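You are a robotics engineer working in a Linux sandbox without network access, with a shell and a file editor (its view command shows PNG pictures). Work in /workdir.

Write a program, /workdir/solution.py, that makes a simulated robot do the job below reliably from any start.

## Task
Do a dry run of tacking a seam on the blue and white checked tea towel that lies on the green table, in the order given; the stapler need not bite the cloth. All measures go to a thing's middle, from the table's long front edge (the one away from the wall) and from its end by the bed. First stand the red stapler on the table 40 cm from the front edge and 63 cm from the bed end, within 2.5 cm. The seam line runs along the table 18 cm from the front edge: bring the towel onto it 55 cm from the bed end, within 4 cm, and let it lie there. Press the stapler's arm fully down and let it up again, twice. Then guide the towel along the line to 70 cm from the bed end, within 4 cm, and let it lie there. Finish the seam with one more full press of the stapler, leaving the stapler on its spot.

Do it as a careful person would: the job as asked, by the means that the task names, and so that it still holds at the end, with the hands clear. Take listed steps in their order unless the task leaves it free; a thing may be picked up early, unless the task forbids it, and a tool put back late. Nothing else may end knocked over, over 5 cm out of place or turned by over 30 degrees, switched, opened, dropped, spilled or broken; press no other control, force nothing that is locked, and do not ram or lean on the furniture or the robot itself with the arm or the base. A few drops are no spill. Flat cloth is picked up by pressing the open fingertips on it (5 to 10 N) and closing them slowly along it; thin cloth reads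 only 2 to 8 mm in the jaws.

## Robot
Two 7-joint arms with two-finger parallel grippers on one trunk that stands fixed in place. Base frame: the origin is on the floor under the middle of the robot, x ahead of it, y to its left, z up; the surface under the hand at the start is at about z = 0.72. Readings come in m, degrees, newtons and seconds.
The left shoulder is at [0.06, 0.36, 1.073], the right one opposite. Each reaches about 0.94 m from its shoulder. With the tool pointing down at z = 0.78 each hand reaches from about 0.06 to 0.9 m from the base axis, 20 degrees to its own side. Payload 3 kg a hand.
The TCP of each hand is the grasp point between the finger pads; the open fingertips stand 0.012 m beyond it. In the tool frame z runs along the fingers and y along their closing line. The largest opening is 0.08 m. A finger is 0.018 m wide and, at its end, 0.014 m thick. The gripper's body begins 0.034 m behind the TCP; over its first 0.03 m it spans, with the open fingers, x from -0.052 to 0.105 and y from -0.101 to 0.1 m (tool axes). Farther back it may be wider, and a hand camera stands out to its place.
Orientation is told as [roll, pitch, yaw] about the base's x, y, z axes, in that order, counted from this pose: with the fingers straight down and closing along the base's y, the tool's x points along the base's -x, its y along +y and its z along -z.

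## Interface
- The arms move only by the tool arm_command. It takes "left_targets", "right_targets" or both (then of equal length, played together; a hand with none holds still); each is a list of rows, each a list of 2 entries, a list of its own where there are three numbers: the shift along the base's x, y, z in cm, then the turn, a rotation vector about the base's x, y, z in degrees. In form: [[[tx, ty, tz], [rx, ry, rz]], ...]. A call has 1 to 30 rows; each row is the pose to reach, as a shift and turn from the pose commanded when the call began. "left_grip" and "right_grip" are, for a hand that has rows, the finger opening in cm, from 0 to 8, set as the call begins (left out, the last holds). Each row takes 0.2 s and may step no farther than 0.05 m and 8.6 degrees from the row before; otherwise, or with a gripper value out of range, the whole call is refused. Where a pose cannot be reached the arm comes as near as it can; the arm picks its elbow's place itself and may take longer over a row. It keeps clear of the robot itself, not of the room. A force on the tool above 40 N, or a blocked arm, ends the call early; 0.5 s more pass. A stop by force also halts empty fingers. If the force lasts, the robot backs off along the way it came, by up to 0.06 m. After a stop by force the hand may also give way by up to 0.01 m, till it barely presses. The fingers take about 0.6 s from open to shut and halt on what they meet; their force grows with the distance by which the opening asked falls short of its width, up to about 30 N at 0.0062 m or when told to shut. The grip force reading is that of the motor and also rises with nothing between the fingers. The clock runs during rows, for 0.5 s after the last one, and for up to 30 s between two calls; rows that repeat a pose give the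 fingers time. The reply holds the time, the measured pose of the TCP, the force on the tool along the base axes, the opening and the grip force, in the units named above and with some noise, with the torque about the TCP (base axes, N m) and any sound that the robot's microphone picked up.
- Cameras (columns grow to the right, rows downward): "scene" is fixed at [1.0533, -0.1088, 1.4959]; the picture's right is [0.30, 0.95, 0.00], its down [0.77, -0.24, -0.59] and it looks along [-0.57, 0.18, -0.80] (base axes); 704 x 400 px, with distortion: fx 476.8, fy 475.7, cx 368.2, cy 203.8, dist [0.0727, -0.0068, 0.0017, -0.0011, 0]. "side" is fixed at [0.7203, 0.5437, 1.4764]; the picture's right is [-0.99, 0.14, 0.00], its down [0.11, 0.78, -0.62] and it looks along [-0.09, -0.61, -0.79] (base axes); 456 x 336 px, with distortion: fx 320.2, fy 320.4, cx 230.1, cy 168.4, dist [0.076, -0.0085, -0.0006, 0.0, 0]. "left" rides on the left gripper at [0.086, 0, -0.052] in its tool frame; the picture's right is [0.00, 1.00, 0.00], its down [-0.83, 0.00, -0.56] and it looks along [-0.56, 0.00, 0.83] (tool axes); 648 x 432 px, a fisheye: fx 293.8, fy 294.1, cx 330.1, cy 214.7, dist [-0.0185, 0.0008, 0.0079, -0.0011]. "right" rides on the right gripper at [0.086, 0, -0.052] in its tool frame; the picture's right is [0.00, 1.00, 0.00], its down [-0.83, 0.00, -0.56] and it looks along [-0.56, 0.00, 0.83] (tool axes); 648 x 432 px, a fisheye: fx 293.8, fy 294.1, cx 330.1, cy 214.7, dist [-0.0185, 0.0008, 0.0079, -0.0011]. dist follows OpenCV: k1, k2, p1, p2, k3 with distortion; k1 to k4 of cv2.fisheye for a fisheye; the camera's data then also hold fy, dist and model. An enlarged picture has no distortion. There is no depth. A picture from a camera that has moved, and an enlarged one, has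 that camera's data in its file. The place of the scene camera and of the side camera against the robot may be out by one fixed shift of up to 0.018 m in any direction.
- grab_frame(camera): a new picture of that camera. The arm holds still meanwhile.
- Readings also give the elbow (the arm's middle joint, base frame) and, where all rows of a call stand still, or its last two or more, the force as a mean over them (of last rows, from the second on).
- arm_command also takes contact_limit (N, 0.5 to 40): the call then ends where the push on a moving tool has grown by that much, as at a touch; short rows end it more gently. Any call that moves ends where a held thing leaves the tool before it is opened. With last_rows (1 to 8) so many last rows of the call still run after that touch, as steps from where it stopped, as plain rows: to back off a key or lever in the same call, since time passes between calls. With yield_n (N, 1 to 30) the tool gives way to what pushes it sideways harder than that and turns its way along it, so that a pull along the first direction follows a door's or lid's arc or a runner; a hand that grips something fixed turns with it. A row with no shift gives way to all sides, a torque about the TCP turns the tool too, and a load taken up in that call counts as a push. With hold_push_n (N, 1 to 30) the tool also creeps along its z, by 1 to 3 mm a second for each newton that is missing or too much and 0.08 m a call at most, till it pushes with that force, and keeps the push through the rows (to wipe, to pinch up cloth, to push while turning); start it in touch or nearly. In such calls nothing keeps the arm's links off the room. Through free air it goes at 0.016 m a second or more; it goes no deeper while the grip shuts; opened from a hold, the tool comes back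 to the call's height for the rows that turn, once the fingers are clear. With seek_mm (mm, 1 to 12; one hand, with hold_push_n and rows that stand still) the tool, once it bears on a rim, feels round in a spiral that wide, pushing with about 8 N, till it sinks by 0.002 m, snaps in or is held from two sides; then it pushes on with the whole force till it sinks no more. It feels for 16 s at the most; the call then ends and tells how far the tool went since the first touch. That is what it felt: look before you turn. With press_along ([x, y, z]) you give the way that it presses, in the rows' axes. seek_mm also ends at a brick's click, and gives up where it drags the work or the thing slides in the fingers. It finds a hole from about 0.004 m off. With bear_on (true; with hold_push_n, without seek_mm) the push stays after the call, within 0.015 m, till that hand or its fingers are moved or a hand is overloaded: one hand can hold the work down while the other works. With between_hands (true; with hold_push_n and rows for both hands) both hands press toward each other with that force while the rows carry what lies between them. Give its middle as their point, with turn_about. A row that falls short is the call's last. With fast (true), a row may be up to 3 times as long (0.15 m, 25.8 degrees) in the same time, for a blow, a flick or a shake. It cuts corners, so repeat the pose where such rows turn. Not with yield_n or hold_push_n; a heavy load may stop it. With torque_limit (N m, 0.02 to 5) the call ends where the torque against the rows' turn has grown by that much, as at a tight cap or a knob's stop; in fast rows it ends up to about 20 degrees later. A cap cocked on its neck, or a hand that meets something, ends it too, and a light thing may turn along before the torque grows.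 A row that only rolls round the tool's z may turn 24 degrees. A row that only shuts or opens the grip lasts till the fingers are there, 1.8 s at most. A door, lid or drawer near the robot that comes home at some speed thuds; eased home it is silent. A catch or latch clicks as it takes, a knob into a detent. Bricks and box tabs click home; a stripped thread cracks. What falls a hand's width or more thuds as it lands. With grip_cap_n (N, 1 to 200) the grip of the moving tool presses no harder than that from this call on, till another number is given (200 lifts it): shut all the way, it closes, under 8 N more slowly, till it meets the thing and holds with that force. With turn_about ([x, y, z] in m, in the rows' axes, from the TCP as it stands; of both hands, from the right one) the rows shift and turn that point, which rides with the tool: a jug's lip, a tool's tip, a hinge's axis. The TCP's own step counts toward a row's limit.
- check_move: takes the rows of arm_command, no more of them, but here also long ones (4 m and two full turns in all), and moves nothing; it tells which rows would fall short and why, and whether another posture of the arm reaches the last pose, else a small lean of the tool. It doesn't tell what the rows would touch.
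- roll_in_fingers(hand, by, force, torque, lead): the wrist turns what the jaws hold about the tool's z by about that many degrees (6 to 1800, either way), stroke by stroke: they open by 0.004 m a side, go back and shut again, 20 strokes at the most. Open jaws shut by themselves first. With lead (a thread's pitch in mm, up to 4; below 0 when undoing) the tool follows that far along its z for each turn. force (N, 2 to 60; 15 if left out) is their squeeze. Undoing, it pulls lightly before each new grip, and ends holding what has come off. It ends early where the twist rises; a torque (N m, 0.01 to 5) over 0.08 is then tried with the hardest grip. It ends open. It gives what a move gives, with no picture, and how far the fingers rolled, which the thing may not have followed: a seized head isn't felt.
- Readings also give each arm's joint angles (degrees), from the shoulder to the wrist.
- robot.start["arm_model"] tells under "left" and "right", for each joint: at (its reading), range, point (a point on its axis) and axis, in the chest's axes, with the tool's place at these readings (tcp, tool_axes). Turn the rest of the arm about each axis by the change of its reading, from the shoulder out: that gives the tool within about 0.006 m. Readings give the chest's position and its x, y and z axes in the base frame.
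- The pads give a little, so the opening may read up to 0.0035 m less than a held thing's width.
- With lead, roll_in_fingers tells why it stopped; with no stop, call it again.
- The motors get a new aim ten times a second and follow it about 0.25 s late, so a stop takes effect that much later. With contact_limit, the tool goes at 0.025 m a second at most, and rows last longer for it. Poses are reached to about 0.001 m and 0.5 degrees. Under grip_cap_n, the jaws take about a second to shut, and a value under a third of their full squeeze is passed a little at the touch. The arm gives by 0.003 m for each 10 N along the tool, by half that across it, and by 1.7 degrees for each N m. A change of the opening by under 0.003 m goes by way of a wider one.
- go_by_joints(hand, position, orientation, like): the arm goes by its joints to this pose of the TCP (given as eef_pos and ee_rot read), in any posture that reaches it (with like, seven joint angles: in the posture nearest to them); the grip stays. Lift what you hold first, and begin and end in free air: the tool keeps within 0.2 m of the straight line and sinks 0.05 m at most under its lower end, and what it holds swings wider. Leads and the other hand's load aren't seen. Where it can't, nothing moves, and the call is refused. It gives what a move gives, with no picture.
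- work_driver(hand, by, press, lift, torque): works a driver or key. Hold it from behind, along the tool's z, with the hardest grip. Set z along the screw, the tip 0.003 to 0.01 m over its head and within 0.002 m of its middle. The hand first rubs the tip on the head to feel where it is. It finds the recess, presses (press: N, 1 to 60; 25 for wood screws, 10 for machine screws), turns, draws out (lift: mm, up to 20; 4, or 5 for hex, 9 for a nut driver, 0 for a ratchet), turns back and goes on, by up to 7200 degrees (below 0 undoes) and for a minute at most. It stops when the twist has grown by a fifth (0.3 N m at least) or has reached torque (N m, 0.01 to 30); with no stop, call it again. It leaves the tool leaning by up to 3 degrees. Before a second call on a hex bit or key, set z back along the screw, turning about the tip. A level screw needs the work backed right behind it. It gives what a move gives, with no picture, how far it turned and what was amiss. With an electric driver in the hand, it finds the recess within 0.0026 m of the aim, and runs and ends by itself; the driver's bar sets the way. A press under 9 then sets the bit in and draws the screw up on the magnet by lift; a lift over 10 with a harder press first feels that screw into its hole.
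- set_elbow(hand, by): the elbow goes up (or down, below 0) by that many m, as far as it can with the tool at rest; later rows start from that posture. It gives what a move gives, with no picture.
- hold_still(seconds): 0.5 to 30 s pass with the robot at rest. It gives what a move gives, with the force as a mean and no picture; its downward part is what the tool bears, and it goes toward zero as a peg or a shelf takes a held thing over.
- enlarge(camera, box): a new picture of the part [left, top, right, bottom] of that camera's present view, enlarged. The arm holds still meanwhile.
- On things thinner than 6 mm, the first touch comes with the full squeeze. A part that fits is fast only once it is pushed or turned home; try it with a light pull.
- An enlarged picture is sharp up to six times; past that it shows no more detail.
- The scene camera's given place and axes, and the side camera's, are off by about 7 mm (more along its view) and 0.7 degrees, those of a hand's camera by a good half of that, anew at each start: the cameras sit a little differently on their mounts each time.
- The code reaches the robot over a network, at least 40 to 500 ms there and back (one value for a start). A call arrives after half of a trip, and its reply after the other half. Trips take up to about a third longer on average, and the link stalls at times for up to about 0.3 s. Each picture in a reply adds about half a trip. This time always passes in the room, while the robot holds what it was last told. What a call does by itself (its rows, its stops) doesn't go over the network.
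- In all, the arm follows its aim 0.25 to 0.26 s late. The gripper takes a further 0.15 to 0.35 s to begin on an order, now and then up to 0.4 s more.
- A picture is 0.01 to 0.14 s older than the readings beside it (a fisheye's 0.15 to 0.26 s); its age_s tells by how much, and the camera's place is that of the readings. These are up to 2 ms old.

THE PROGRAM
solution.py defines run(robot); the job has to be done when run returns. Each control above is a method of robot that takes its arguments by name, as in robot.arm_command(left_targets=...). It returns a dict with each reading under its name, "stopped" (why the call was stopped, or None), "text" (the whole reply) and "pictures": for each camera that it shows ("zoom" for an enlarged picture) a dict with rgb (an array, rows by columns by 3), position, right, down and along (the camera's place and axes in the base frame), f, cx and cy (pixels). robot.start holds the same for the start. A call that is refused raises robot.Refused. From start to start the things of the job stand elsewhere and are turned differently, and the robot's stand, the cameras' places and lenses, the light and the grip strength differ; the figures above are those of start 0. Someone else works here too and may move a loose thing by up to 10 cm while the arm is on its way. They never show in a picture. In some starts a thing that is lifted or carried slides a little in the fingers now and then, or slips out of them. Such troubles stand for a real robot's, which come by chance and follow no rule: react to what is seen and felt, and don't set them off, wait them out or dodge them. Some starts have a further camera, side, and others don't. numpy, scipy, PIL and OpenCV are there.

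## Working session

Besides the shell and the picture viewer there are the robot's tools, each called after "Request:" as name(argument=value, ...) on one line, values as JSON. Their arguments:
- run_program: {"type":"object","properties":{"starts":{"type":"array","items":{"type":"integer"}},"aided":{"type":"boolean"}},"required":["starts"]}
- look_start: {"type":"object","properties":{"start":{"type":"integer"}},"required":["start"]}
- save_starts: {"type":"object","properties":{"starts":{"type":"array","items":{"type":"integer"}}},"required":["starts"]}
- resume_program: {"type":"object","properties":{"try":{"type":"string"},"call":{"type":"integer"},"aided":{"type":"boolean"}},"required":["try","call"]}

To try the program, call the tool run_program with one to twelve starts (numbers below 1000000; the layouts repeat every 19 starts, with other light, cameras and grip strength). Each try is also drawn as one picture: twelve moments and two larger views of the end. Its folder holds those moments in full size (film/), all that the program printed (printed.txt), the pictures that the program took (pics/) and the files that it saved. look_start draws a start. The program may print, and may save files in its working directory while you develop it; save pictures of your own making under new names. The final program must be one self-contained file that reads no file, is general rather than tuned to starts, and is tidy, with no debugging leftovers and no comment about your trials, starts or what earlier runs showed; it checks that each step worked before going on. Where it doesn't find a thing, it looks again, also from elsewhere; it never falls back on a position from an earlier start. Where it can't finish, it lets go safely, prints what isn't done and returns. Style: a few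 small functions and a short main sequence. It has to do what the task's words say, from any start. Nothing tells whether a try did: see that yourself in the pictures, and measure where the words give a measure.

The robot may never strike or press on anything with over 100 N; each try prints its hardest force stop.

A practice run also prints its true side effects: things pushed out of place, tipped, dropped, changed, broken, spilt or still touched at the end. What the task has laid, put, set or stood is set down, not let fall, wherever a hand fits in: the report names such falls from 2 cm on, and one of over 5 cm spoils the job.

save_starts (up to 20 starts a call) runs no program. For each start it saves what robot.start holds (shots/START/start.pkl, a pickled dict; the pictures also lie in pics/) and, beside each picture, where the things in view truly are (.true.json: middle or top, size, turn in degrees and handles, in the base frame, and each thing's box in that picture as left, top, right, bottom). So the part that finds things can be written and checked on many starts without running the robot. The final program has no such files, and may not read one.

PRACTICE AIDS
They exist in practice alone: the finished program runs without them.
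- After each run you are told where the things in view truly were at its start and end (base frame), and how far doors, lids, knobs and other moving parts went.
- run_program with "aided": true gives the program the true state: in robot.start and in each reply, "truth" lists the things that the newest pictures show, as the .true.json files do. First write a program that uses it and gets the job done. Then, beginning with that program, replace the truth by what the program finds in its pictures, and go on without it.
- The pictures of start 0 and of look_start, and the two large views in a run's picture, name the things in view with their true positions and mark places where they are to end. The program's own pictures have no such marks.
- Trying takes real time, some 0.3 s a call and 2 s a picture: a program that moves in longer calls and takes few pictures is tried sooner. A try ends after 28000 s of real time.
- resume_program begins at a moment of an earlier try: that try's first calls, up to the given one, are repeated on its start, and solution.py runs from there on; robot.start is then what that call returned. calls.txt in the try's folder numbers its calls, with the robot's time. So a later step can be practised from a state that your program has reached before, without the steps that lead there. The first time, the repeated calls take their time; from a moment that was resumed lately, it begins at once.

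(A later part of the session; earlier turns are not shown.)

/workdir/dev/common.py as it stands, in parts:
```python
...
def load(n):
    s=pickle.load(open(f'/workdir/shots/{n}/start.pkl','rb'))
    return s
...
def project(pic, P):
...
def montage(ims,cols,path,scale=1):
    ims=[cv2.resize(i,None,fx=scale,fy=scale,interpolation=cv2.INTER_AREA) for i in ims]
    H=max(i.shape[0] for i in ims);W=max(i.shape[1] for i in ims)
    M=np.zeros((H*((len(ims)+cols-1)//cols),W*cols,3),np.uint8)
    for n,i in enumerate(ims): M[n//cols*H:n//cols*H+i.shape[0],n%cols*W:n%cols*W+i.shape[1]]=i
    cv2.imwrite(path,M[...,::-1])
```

View /workdir/dev/o.png

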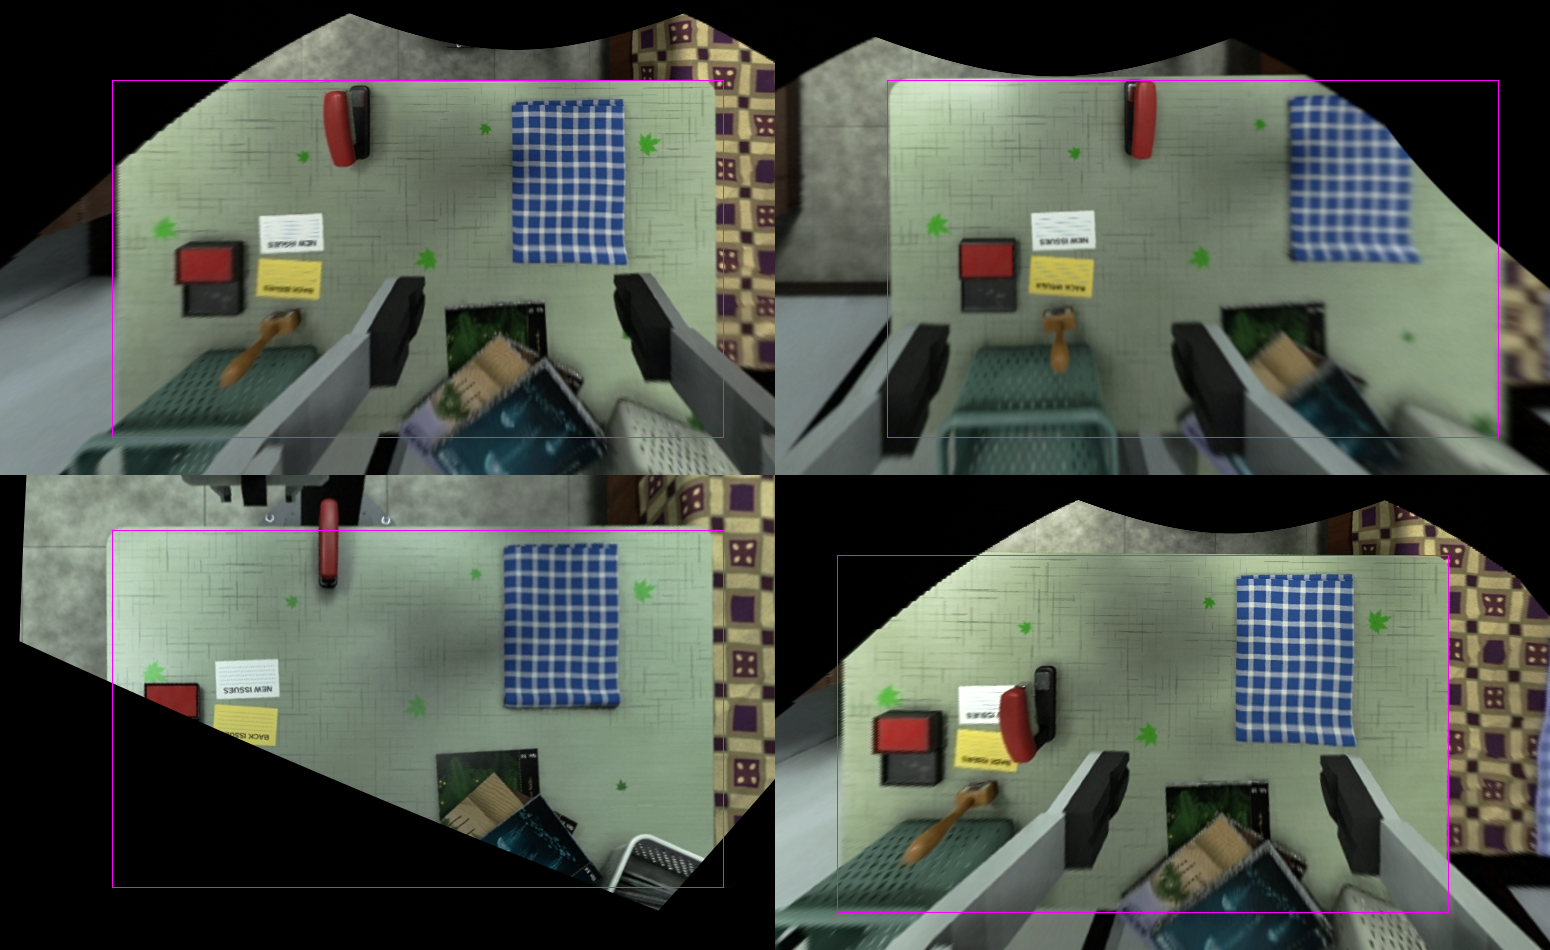

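Request:
look_start(start=3)

```text
t: 0.0
left_eef_pos: [0.481, 0.3314, 1.0133]
left_ee_rot: [0.0, 0.0, 0.0]
left_ft_force: [-0.6, -0.3, -0.3]
left_ft_torque: [0.02, 0.01, -0.02]
left_opening: 0.08
left_grasp_force: 0.2
left_joint angles: [-0.7, -17.4, 4.5, 146.6, 1.8, 50.8, 2.5]
left_elbow: [0.048, 0.354, 1.398]
right_eef_pos: [0.5385, -0.1423, 1.0335]
right_ee_rot: [-0.1, -0.1, -0.1]
right_ft_force: [0.1, -0.4, 0.5]
right_ft_torque: [0.0, -0.03, 0.01]
right_opening: 0.08
right_grasp_force: 0.1
right_joint angles: [17.8, -1.4, 6.7, 126.1, 0.1, 55.2, 24.5]
right_elbow: [0.1284, -0.3273, 1.391]
chest position: [0.0001, 0.0001, 1.073]
chest axes: [[1.0, -0.0002, 0.0], [0.0002, 1.0, 0.0], [0.0, 0.0, 1.0]]
pictures: runs/002_start3/pics/000_scene.png, runs/002_start3/pics/000_right.png, runs/002_start3/pics/000_left.png, runs/002_start3/pics/000_side.png
```

View /workdir/runs/002_start3/pics/000_scene.png

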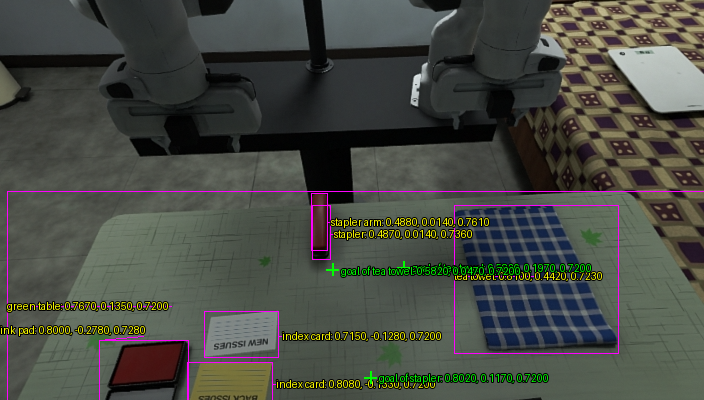

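```bash
cd /workdir; cat > dev/lib.py <<'E'
import numpy as np, cv2, time, pickle
from scipy.spatial.transform import Rotation as Rot

def attitude(yaw=0., lean=0.):
    return Rot.from_euler('yz', [-lean, yaw], degrees=True)

class Arms:
    def __init__(s, robot):
        s.robot=robot; s.now=robot.start
    def pose(s,h):
        return np.array(s.now[h+'_eef_pos']), Rot.from_euler('xyz', s.now[h+'_ee_rot'], degrees=True)
    def rows(s,h,pos,rot=None,step=0.04,n=None):
        p,r=s.pose(h)
        d=np.asarray(pos)-p
        w=np.zeros(3) if rot is None else (rot*r.inv()).as_rotvec(degrees=True)
        if n is None: n=int(max(1,np.ceil(np.linalg.norm(d)/step),np.ceil(np.linalg.norm(w)/8)))
        return [[(d*100*k/n).tolist(),(w*k/n).tolist()] for k in range(1,n+1)]
    def cmd(s,h,rows,grip=None,**kw):
        if grip is not None: kw[h+'_grip']=grip
        s.now=s.robot.arm_command(**{h+'_targets':rows},**kw)
        n=s.now
        print(f"t={n['t']:.1f} {h} p={n[h+'_eef_pos']} r={n[h+'_ee_rot']} F={n[h+'_ft_force']} T={n[h+'_ft_torque']} o={n[h+'_opening']} g={n[h+'_grasp_force']} stop={n['stopped']} pics={list(n.get('pictures') or [])}", [l for l in n['text'].split('\n') if not l.startswith(('left_','right_','chest','t:'))])
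        return n
    def go(s,h,pos,rot=None,step=0.04,grip=None,**kw):
        return s.cmd(h,s.rows(h,pos,rot,step),grip,**kw)
    def by(s,h,d,step=0.04,grip=None,**kw):
        return s.go(h,s.pose(h)[0]+d,None,step,grip,**kw)
    def still(s,h,n,grip=None,**kw):
        return s.cmd(h,[[[0,0,0],[0,0,0]]]*n,grip,**kw)
    def look(s,c,names=('stapler','stapler arm','tea towel')):
        r=s.robot.grab_frame(camera=c)
        T={t['name']:t for t in r.get('truth',[])}
        for k in names:
            if k in T: print('   ',{a:b for a,b in T[k].items() if a not in('box','size','moves','shut_open')})
        return r['pictures'][c],T
E
cat > dev/e1.py <<'E'
def run(robot):
    A=Arms(robot)
    T={t['name']:t for t in robot.start['truth']}
    c=np.array(T['stapler']['centre'])
    t0=time.time()
    for yaw,lean in [(-90,0),(-90,15),(-75,15),(-60,15),(-60,10),(0,0)]:
        rows=[A.rows('left',[x,0.017,0.75],attitude(yaw,lean),n=1)[0] for x in np.arange(0.72,0.86,0.01)]
        r=robot.check_move(left_targets=rows)
        print(yaw,lean,r)
    print(time.time()-t0)
    pics=[]
    for yaw,lean,dist in [(0,-34,.2),(0,0,.2),(0,20,.22),(90,20,.22),(90,-5,.2),(45,10,.22),(-45,10,.22),(-90,20,.22),(-90,-5,.2),(0,-55,.22)]:
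        R=attitude(yaw,lean)
        along=R.apply([0.562,0,-0.827]); off=R.apply([-0.086,0,0.052])
        p=c+[0,0,0.02]-along*dist-off
        p[2]=max(p[2],0.85)
        A.go('right',p,R)
        pics.append(A.look('right')[0])
        if yaw==90 and lean==20:
            A.look('scene'); A.look('side')
    pickle.dump((pics,T),open('pics.pkl','wb'))
    print(time.time()-t0)
    A.go('right',[c[0]-0.045,c[1],0.85],attitude(),grip=0)
    A.go('right',[c[0]-0.045,c[1],0.81],attitude())
    A.by('right',[0,0,-0.04],step=0.004,contact_limit=2)
    for i in range(10):
        r=A.cmd('right',[[[0,0,-.3],[0,0,0]]]*3)
        A.look('right',['stapler arm'])
        if r['stopped']: break
    A.by('right',[0,0,0.06])
    A.look('right')
    print(time.time()-t0)
E
cat dev/lib.py dev/e1.py > solution.py
```

```text
(no output)
```

Request:
run_program(starts=[15], aided=true)

```text
start 15: the program ran to its end; ended at 46 s after 51 calls; force stops 1, the hardest at 40 N; side effects: none; picture: runs/003_start15/film.png
truly, at the start (base frame, m): stapler middle [0.526, -0.23, 0.736], turned 0.0 degrees; green table top [0.767, 0.086, 0.72], turned -90.0 degrees; tea towel middle [0.61, 0.392, 0.723], its own corners [[0.443, 0.506, 0.721], [0.445, 0.501, 0.723], [0.452, 0.502, 0.724], [0.456, 0.502, 0.726]], 26% lying open; stapler arm middle [0.527, -0.23, 0.761], turned to -0.0 degrees (shut 0.0, open 9.0); ink pad middle [0.8, -0.283, 0.728], turned -90.0 degrees; index card middle [0.715, -0.133, 0.72], turned -88.0 degrees; index card middle [0.808, -0.138, 0.72], turned -94.0 degrees; rubber stamp middle [0.885, -0.143, 0.759], turned -82.0 degrees
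truly, at the end (base frame, m): stapler middle [0.529, -0.23, 0.736], turned 0.0 degrees; green table top [0.767, 0.086, 0.72], turned -90.0 degrees; tea towel middle [0.61, 0.392, 0.723], its own corners [[0.443, 0.506, 0.721], [0.445, 0.501, 0.723], [0.452, 0.502, 0.724], [0.456, 0.502, 0.726]], 26% lying open; stapler arm middle [0.53, -0.23, 0.761], turned to -0.0 degrees (shut 0.0, open 9.0); index card middle [0.715, -0.133, 0.72], turned -88.0 degrees; ink pad middle [0.8, -0.283, 0.728], turned -90.0 degrees; index card middle [0.808, -0.138, 0.72], turned -94.0 degrees; rubber stamp middle [0.885, -0.143, 0.759], turned -82.0 degrees
truly, parts that move: stapler arm turns from 0 (shut) to 9 (open) degrees: -0 at the start, -0 to 9 on the way, -0 at the end
 of: [150.0, -270.0]"]
    {'name': 'stapler arm', 'centre': [0.526, -0.23, 0.752], 'handles': [[0.483, -0.23, 0.76]], 'axis': [0.0, -1.0, 0.0], 'pivot': [0.586, -0.23, 0.744], 'now': 9.0}
t=41.8 right p=[0.4807, -0.2298, 0.7761] r=[-0.3, 0.0, 0.1] F=[-9.5, -1.6, 19.2] T=[-0.01, -0.03, -0.02] o=0.0 g=27.8 stop=None pics=[] ["right joints allow a turn about the tool's z of: [150.0, -270.0]"]
    {'name': 'stapler arm', 'centre': [0.527, -0.23, 0.752], 'handles': [[0.483, -0.23, 0.76]], 'axis': [0.0, -1.0, 0.0], 'pivot': [0.586, -0.23, 0.744], 'now': 9.0}
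t=43.2 right p=[0.4809, -0.2298, 0.7761] r=[0.0, 0.0, 0.2] F=[-9.7, -2.5, 29.4] T=[-0.04, -0.11, -0.02] o=0.0 g=28.6 stop=None pics=[] ["right joints allow a turn about the tool's z of: [150.0, -270.0]"]
    {'name': 'stapler arm', 'centre': [0.527, -0.23, 0.752], 'handles': [[0.484, -0.23, 0.76]], 'axis': [0.0, -1.0, 0.0], 'pivot': [0.587, -0.23, 0.744], 'now': 9.0}
t=44.5 right p=[0.4814, -0.2293, 0.7764] r=[0.0, -0.2, 0.2] F=[-1.9, 0.5, 5.2] T=[0.03, -0.02, 0.02] o=0.0104 g=0.0 stop=stopped in row 3 (right hand): the force on the tool passed its limit at 40 N (the readings are from after the stop); the commanded pose is now the measured one pics=[] ["right joints allow a turn about the tool's z of: [150.0, -270.0]", 'stops so far: 1, the hardest at 40 N', 'stopped in row 3 (right hand): the force on the tool passed its limit at 40 N (the readings are from after the stop); the commanded pose is now the measured one']
    {'name': 'stapler arm', 'centre': [0.528, -0.23, 0.752], 'handles': [[0.485, -0.23, 0.761]], 'axis': [0.0, -1.0, 0.0], 'pivot': [0.588, -0.23, 0.744], 'now': 8.6}
t=45.8 right p=[0.4808, -0.2304, 0.8353] r=[0.0, -0.2, 0.2] F=[0.6, -0.7, -0.9] T=[-0.01, 0.0, 0.0] o=0.0 g=0.1 stop=None pics=[] ["right joints allow a turn about the tool's z of: [150.0, -230.0]", 'stops so far: 1, the hardest at 40 N']
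    {'name': 'stapler', 'centre': [0.529, -0.23, 0.736], 'yaw': 0.0, 'tilt': 0, 'foot_top_z': [0.72, 0.752]}
    {'name': 'stapler arm', 'centre': [0.53, -0.23, 0.761], 'handles': [[0.489, -0.23, 0.776]], 'axis': [0.0, -1.0, 0.0], 'pivot': [0.588, -0.23, 0.744], 'now': -0.0}
    {'name': 'tea towel', 'centre': [0.61, 0.392, 0.723], 'corners': [[0.776, 0.274, 0.721], [0.774, 0.502, 0.722], [0.443, 0.506, 0.721], [0.448, 0.275, 0.721]], 'top_z': 0.736, 'own_corners': [[0.443, 0.506, 0.721], [0.445, 0.501, 0.723], [0.452, 0.502, 0.724], [0.456, 0.502, 0.726]], 'lies_open': 0.26}
46.71251964569092
```

```bash
cd /workdir; ls runs/003_start15 runs/003_start15/pics | head -60; sed 's/\["right joints allow.*//' runs/003_start15/printed.txt | grep -v "'tea towel'" | grep -v "'name': 'stapler'," | cut -c1-900 | sed "s/'name': 'stapler arm'.*'now'/now/"; python3 - <<'E'
import sys; sys.path.insert(0,'dev')
from common import *
f=glob.glob('runs/003_start15/**/pics.pkl',recursive=True)[0]
pics,T=pickle.load(open(f,'rb'))
ims=[p['rgb'] for p in pics]+[cv2.imread(g)[...,::-1] for g in sorted(glob.glob('runs/003_start15/pics/*s[ci]*e.png'))[-2:]]
montage([np.clip(i*1.7,0,255).astype(np.uint8) for i in ims],3,'dev/o.png',0.9)
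E
```

```text
runs/003_start15:
calls.txt
film
film.png
pics
pics.pkl
printed.txt
solution.py

runs/003_start15/pics:
000_left.json
000_left.png
000_right.json
000_right.png
000_scene.json
000_scene.png
000_side.json
000_side.png
008_right.json
008_right.png
010_right.json
010_right.png
013_right.json
013_right.png
015_right.json
015_right.png
016_scene.json
016_scene.png
017_side.json
017_side.png
019_right.json
019_right.png
021_right.json
021_right.png
024_right.json
024_right.png
026_right.json
026_right.png
029_right.json
029_right.png
031_right.json
031_right.png
037_right.json
037_right.png
040_right.json
040_right.png
042_right.json
042_right.png
044_right.json
044_right.png
046_right.json
046_right.png
049_right.json
049_right.png
051_right.json
051_right.png
053_right.json
053_right.png
055_right.json
055_right.png
2.159919261932373
t=2.5 right p=[0.5675, -0.2293, 0.8632] r=[0.1, 34.0, 0.1] F=[-0.4, 0.1, 0.5] T=[0.0, 0.02, 0.0] o=0.0802 g=0.0 stop=None pics=[] 
    {now: -0.0}
t=4.3 right p=[0.5004, -0.229, 0.8704] r=[0.2, -0.1, -0.2] F=[-0.6, -0.3, -1.0] T=[-0.01, 0.04, 0.0] o=0.0802 g=0.0 stop=None pics=[] 
    {now: -0.0}
t=6.0 right p=[0.4461, -0.2309, 0.8666] r=[-0.3, -20.1, 0.1] F=[0.1, 0.2, -0.3] T=[0.04, 0.05, 0.03] o=0.0802 g=0.0 stop=None pics=[] 
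    {now: -0.0}
t=9.6 right p=[0.5256, -0.31, 0.864] r=[0.2, -20.2, 90.1] F=[-0.5, 0.7, -0.1] T=[0.02, -0.05, -0.02] o=0.0802 g=0.0 stop=None pics=[] 
    {now: -0.0}
    {now: -0.0}
    {now: -0.0}
t=11.6 right p=[0.525, -0.2484, 0.8721] r=[-0.2, 5.4, 89.6] F=[0.4, 0.6, -0.9] T=[-0.01, -0.02, 0.01] o=0.0802 g=0.0 stop=None pics=[] 
    {now: -0.0}
t=13.6 right p=[0.4839, -0.2703, 0.8758] r=[-0.3, -10.1, 45.3] F=[-0.7, 0.5, 0.3] T=[0.02, 0.01, 0.0] o=0.0802 g=0.1 stop=None pics=[] 
    {now: -0.0}
t=16.8 right p=[0.4853, -0.1881, 0.8778] r=[0.3, -10.1, -45.0] F=[-0.2, -0.8, 0.5] T=[0.01, -0.02, 0.04] o=0.0802 g=0.0 stop=None pics=[] 
    {now: -0.0}
t=20.1 right p=[0.5255, -0.1517, 0.8655] r=[-0.3, -19.9, -89.9] F=[-0.4, 0.2, 0.1] T=[0.03, 0.0, 0.02] o=0.0802 g=0.0 stop=None pics=[] 
    {now: -0.0}
t=22.4 right p=[0.5249, -0.2117, 0.8706] r=[0.3, 5.3, -90.1] F=[0.5, -0.8, 0.0] T=[0.0, 0.01, 0.0] o=0.0802 g=0.1 stop=None pics=[] 
    {now: -0.0}
t=26.7 right p=[0.6122, -0.2305, 0.8626] r=[-0.3, 54.7, -0.4] F=[1.0, 0.0, 0.2] T=[0.0, 0.0, -0.02] o=0.0802 g=0.1 stop=None pics=[] 
    {now: -0.0}
25.216327905654907
t=28.9 right p=[0.4804, -0.2297, 0.8507] r=[0.0, -0.3, 0.1] F=[-0.3, 0.3, 0.2] T=[-0.01, -0.02, 0.01] o=0.0 g=27.9 stop=None pics=[] 
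t=29.9 right p=[0.4814, -0.2296, 0.81] r=[-0.4, 0.3, 0.2] F=[-0.1, 1.0, -0.8] T=[-0.01, 0.0, 0.02] o=0.0 g=28.2 stop=None pics=[] 
t=32.0 right p=[0.4813, -0.2298, 0.7903] r=[-0.4, 0.2, 0.2] F=[1.1, 0.7, 0.6] T=[-0.01, 0.01, 0.0] o=0.0 g=28.1 stop=stopped in row 7 (right hand): the force on the tool changed by as much as was asked; the commanded pose now lies on the row's line, as far along as the tool got pics=[] 
t=33.2 right p=[0.4808, -0.2298, 0.7877] r=[-0.4, 0.2, 0.2] F=[-0.6, 0.3, 2.8] T=[-0.01, 0.01, 0.0] o=0.0 g=28.5 stop=None pics=[] 
    {now: 2.1}
t=34.7 right p=[0.4811, -0.2304, 0.785] r=[-0.4, 0.2, 0.2] F=[-2.1, -0.6, 1.9] T=[-0.01, -0.04, -0.01] o=0.0 g=27.8 stop=None pics=[] 
    {now: 3.8}
t=36.1 right p=[0.4806, -0.2301, 0.7822] r=[-0.4, 0.3, 0.3] F=[-2.1, -0.6, 3.7] T=[0.0, 0.04, -0.02] o=0.0 g=27.9 stop=None pics=[] 
    {now: 5.5}
t=37.5 right p=[0.4801, -0.2299, 0.7793] r=[-0.4, 0.3, 0.3] F=[-2.8, 0.0, 4.4] T=[0.01, 0.01, -0.01] o=0.0 g=28.1 stop=None pics=[] 
    {now: 7.1}
t=38.9 right p=[0.4801, -0.2299, 0.7765] r=[-0.4, 0.3, 0.2] F=[-4.1, 0.7, 5.6] T=[0.02, 0.0, 0.04] o=0.0 g=28.1 stop=None pics=[] 
    {now: 8.8}
t=40.3 right p=[0.4802, -0.2299, 0.7761] r=[-0.3, 0.2, 0.2] F=[-7.1, -0.6, 12.2] T=[0.02, -0.02, -0.03] o=0.0 g=27.9 stop=None pics=[] 
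    {now: 9.0}
t=41.8 right p=[0.4807, -0.2298, 0.7761] r=[-0.3, 0.0, 0.1] F=[-9.5, -1.6, 19.2] T=[-0.01, -0.03, -0.02] o=0.0 g=27.8 stop=None pics=[] 
    {now: 9.0}
t=43.2 right p=[0.4809, -0.2298, 0.7761] r=[0.0, 0.0, 0.2] F=[-9.7, -2.5, 29.4] T=[-0.04, -0.11, -0.02] o=0.0 g=28.6 stop=None pics=[] 
    {now: 9.0}
t=44.5 right p=[0.4814, -0.2293, 0.7764] r=[0.0, -0.2, 0.2] F=[-1.9, 0.5, 5.2] T=[0.03, -0.02, 0.02] o=0.0104 g=0.0 stop=stopped in row 3 (right hand): the force on the tool passed its limit at 40 N (the readings are from after the stop); the commanded pose is now the measured one pics=[] 
    {now: 8.6}
t=45.8 right p=[0.4808, -0.2304, 0.8353] r=[0.0, -0.2, 0.2] F=[0.6, -0.7, -0.9] T=[-0.01, 0.0, 0.0] o=0.0 g=0.1 stop=None pics=[] 
    {now: -0.0}
46.71251964569092
```

View /workdir/dev/o.png

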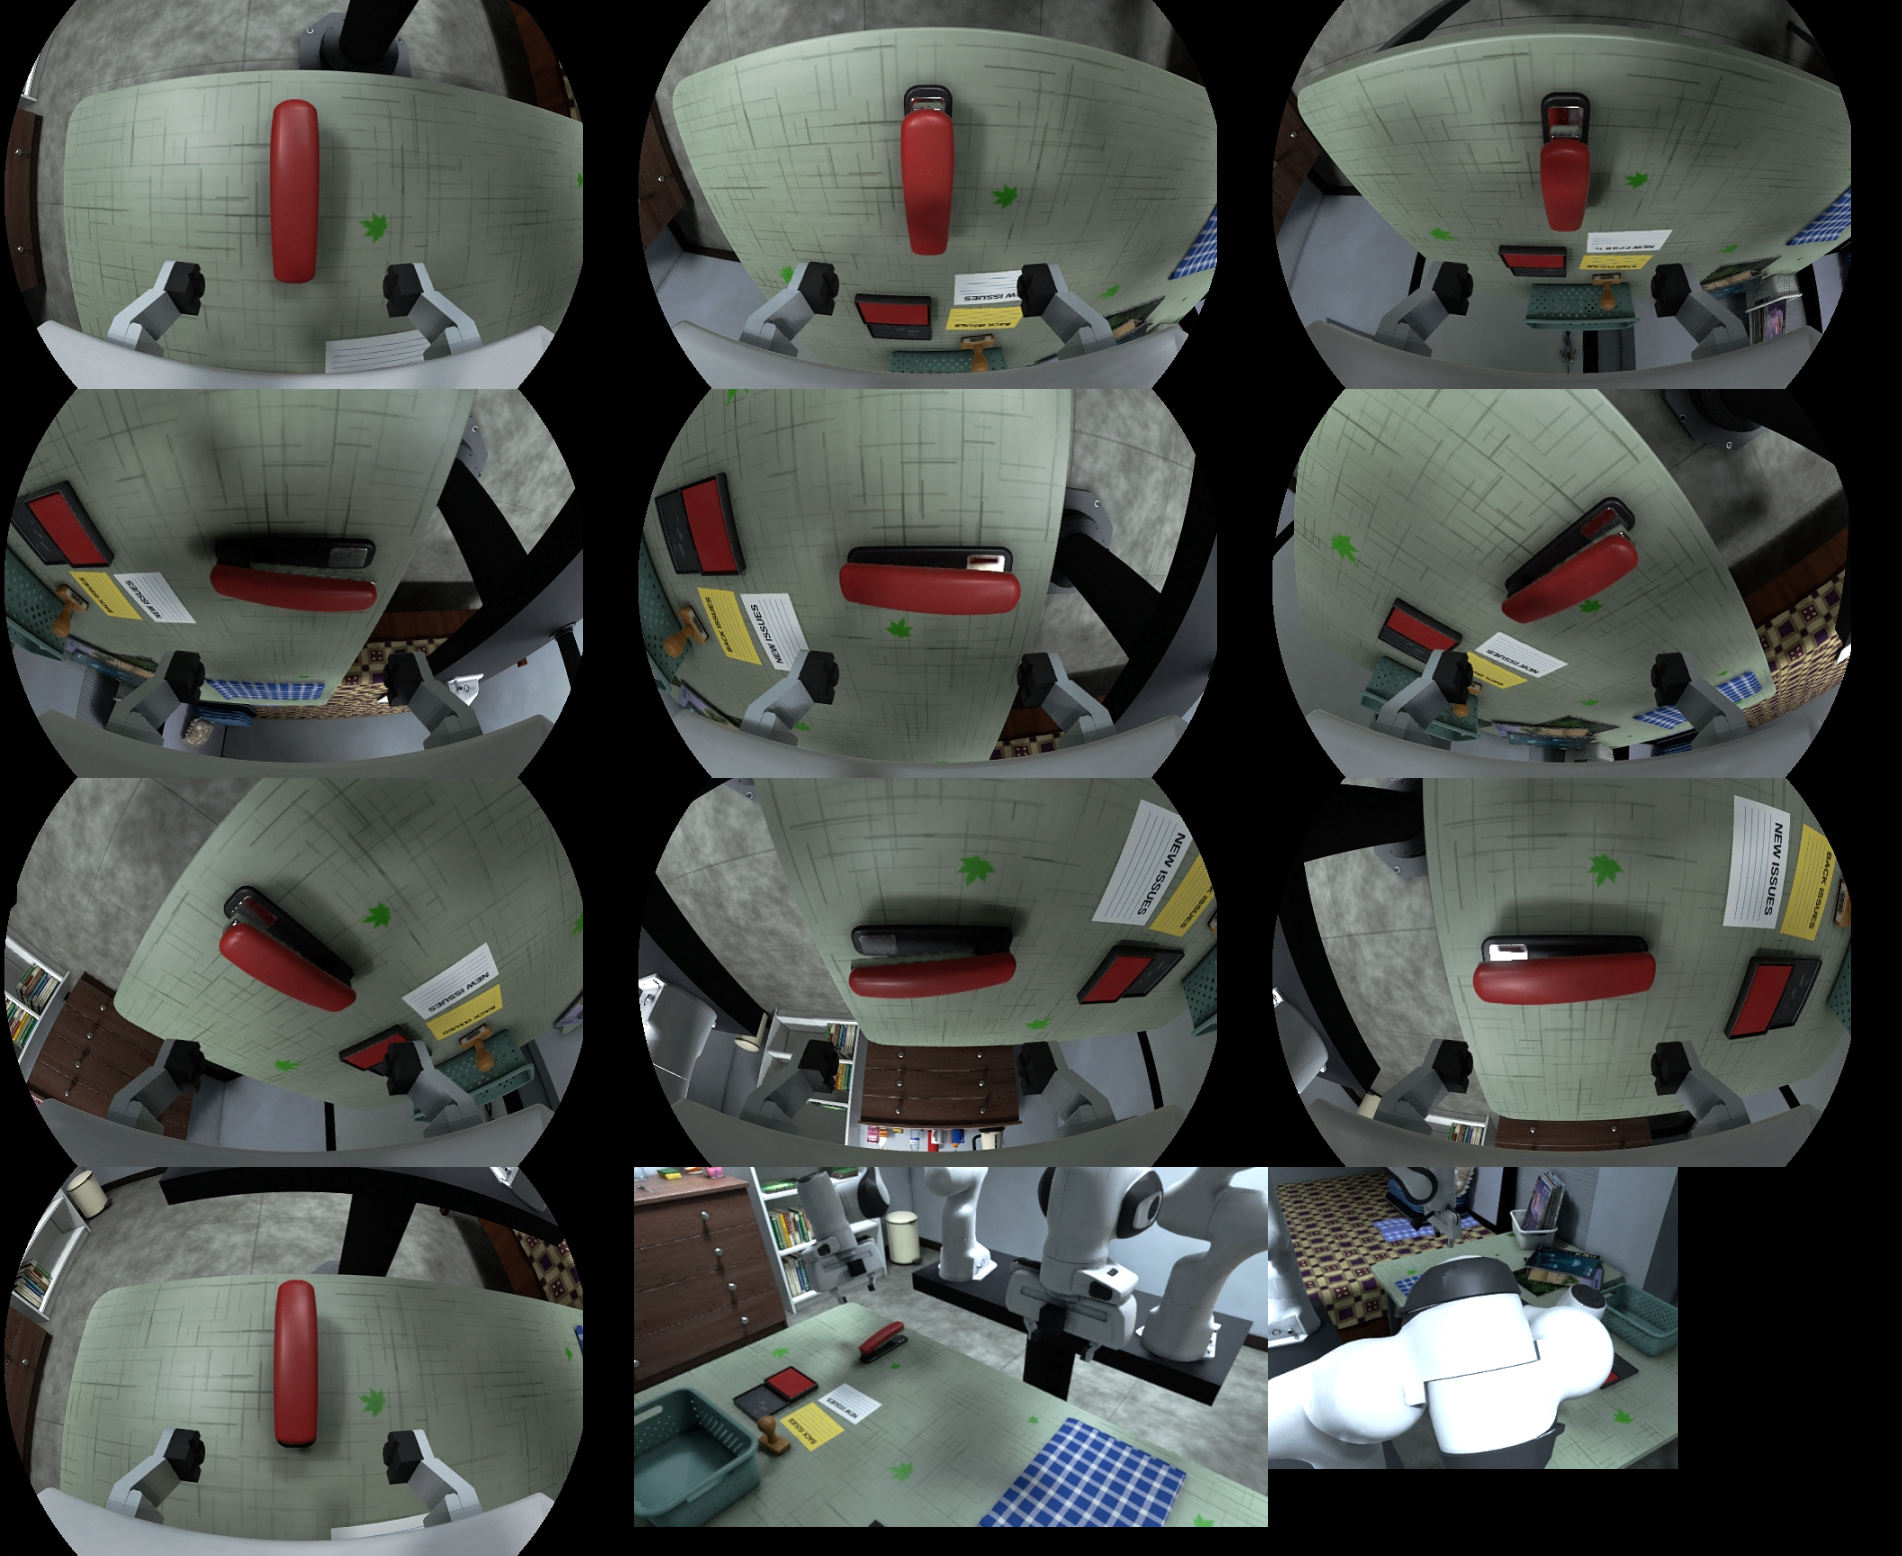

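```bash
cd /workdir; head -6 runs/003_start15/printed.txt | sed "s/'truth'.*//" | cut -c1-1500; python3 - <<'E'
import sys; sys.path.insert(0,'dev')
from common import *
pics,T=pickle.load(open('runs/003_start15/pics.pkl','rb'))
c=np.array(T['stapler']['centre']); c[2]=0.72
g=np.stack(np.meshgrid(np.arange(-.1,.1,.001),np.arange(-.04,.04,.001),np.arange(0,.08,.001),indexing='ij'),-1)
ok=np.zeros(g.shape[:3],int)
for p in pics:
    f=p['rgb'].astype(float)
    m=((f[...,0]>1.5*f[...,1]+3)&(f[...,0]>1.5*f[...,2]+3))
    uv=np.round(project(p,g+c)).astype(int)
    ok+=m[np.clip(uv[...,1],0,431),np.clip(uv[...,0],0,647)]
v=g[ok>=10]
for x in np.arange(-.08,.085,.005):
    s=v[abs(v[:,0]-x)<.0006]
    if len(s): print(round(x,3),s.min(0)[1:].round(3),s.max(0)[1:].round(3))
E
```

```text
-90 0 {'stopped': None, 'text': 'left hand would fall short: row 8, 9, 10, 11, 12, 13, 14, 15 (row 8: the arm is stretched; short by 0.01 m and 0.0 degrees; no clear posture reaches the last pose from here)', 'left hand would fall short': 'row 8, 9, 10, 11, 12, 13, 14, 15 (row 8: the arm is stretched; short by 0.01 m and 0.0 degrees; no clear posture reaches the last pose from here)', 
-90 15 {'stopped': None, 'text': 'left hand would fall short: row 10, 11, 12, 13, 14, 15 (row 10: the arm is stretched; short by 0.009 m and 0.0 degrees; no clear posture reaches the last pose from here)', 'left hand would fall short': 'row 10, 11, 12, 13, 14, 15 (row 10: the arm is stretched; short by 0.009 m and 0.0 degrees; no clear posture reaches the last pose from here)', 
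-75 15 {'stopped': None, 'text': 'left hand would fall short: row 11, 12, 13, 14, 15 (row 11: the arm is stretched; short by 0.009 m and 0.0 degrees; no clear posture reaches the last pose from here)', 'left hand would fall short': 'row 11, 12, 13, 14, 15 (row 11: the arm is stretched; short by 0.009 m and 0.0 degrees; no clear posture reaches the last pose from here)', 
-60 15 {'stopped': None, 'text': 'left hand would fall short: row 12, 13, 14, 15 (row 12: the arm is stretched; short by 0.01 m and 0.0 degrees; no clear posture reaches the last pose from here)', 'left hand would fall short': 'row 12, 13, 14, 15 (row 12: the arm is stretched; short by 0.01 m and 0.0 degrees; no clear posture reaches the last pose from here)', 
-60 10 {'stopped': None, 'text': 'left hand would fall short: row 11, 12, 13, 14, 15 (row 11: the arm is stretched; short by 0.012 m and 0.0 degrees; no clear posture reaches the last pose from here)', 'left hand would fall short': 'row 11, 12, 13, 14, 15 (row 11: the arm is stretched; short by 0.012 m and 0.0 degrees; no clear posture reaches the last pose from here)', 
0 0 {'stopped': None, 'text': 'left hand would fall short: row 8, 9, 10, 11, 12, 13, 14, 15 (row 8: the arm is stretched; short by 0.009 m and 0.0 degrees; no clear posture reaches the last pose from here)', 'left hand would fall short': 'row 8, 9, 10, 11, 12, 13, 14, 15 (row 8: the arm is stretched; short by 0.009 m and 0.0 degrees; no clear posture reaches the last pose from here)', 
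-0.065 [-0.006  0.039] [0.008 0.051]
-0.06 [-0.015  0.034] [0.013 0.057]
-0.055 [-0.016  0.032] [0.014 0.059]
-0.05 [-0.016  0.031] [0.014 0.06 ]
-0.045 [-0.017  0.031] [0.014 0.06 ]
-0.04 [-0.018  0.031] [0.014 0.061]
-0.035 [-0.018  0.03 ] [0.015 0.061]
-0.03 [-0.018  0.029] [0.015 0.061]
-0.025 [-0.018  0.029] [0.015 0.06 ]
-0.02 [-0.019  0.028] [0.016 0.06 ]
-0.015 [-0.018  0.028] [0.016 0.06 ]
-0.01 [-0.019  0.027] [0.015 0.06 ]
-0.005 [-0.018  0.026] [0.016 0.059]
0.0 [-0.018  0.026] [0.015 0.059]
0.005 [-0.018  0.025] [0.016 0.058]
0.01 [-0.018  0.024] [0.016 0.057]
0.015 [-0.018  0.024] [0.015 0.056]
0.02 [-0.018  0.023] [0.015 0.055]
0.025 [-0.018  0.022] [0.015 0.054]
0.03 [-0.018  0.022] [0.015 0.053]
0.035 [-0.018  0.02 ] [0.015 0.052]
0.04 [-0.018  0.019] [0.015 0.05 ]
0.045 [-0.018  0.017] [0.015 0.047]
0.05 [-0.017  0.017] [0.015 0.045]
0.055 [-0.017  0.016] [0.014 0.042]
0.06 [-0.017  0.016] [0.014 0.04 ]
0.065 [-0.017  0.015] [0.014 0.037]
0.07 [-0.009  0.014] [0.006 0.034]
```

```bash
cd /workdir; sed -i "s/, \[l for l in n\['text'\].*\])$/, [l for l in n['text'].split('\\\\n') if not l.startswith(('left_','right_','chest','t:','left joints','right joints','stopped'))])/" dev/lib.py; cat > dev/e2.py <<'E'
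def run(robot):
    A=Arms(robot)
    T={t['name']:t for t in robot.start['truth']}
    c=np.array(T['tea towel']['centre'])
    x0=robot.start['left_eef_pos'][0]
    mode={0.5584:'slide',0.5696:'pinchy',0.5641:'pinchx'}[round(x0,4)]
    print(mode)
    t0=time.time()
    R=attitude(0 if mode=='pinchy' else -90)
    p=c+[0,-0.06 if mode=='pinchy' else -0.085,0]
    A.go('left',[p[0],p[1],0.80],R)
    A.go('left',[p[0],p[1],0.755],R)
    A.by('left',[0,0,-0.03],step=0.004,contact_limit=3)
    A.still('left',5,hold_push_n=7)
    if mode=='slide':
        for k in range(2):
            A.by('left',[-0.015,-0.125,0],step=0.012,hold_push_n=6)
            A.look('left',['tea towel']);A.look('scene',[])
    else:
        A.still('left',10,grip=0,hold_push_n=7,grip_cap_n=30)
        A.look('left',['tea towel'])
        A.by('left',[0,0,0.012],step=0.005)
        for k in range(2):
            A.by('left',[-0.015,-0.125,0],step=0.012)
            A.look('left',['tea towel']);A.look('scene',[])
        A.by('left',[0,0,-0.005],step=0.005)
        A.still('left',5,grip=8)
    A.by('left',[0,0,0.1])
    A.go('left',[c[0]-0.1,c[1]-0.25,1.0],attitude())
    A.look('left',['tea towel']);A.look('scene',[])
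    print(time.time()-t0)
E
cat dev/lib.py dev/e2.py > solution.py
```

```text
(no output)
```

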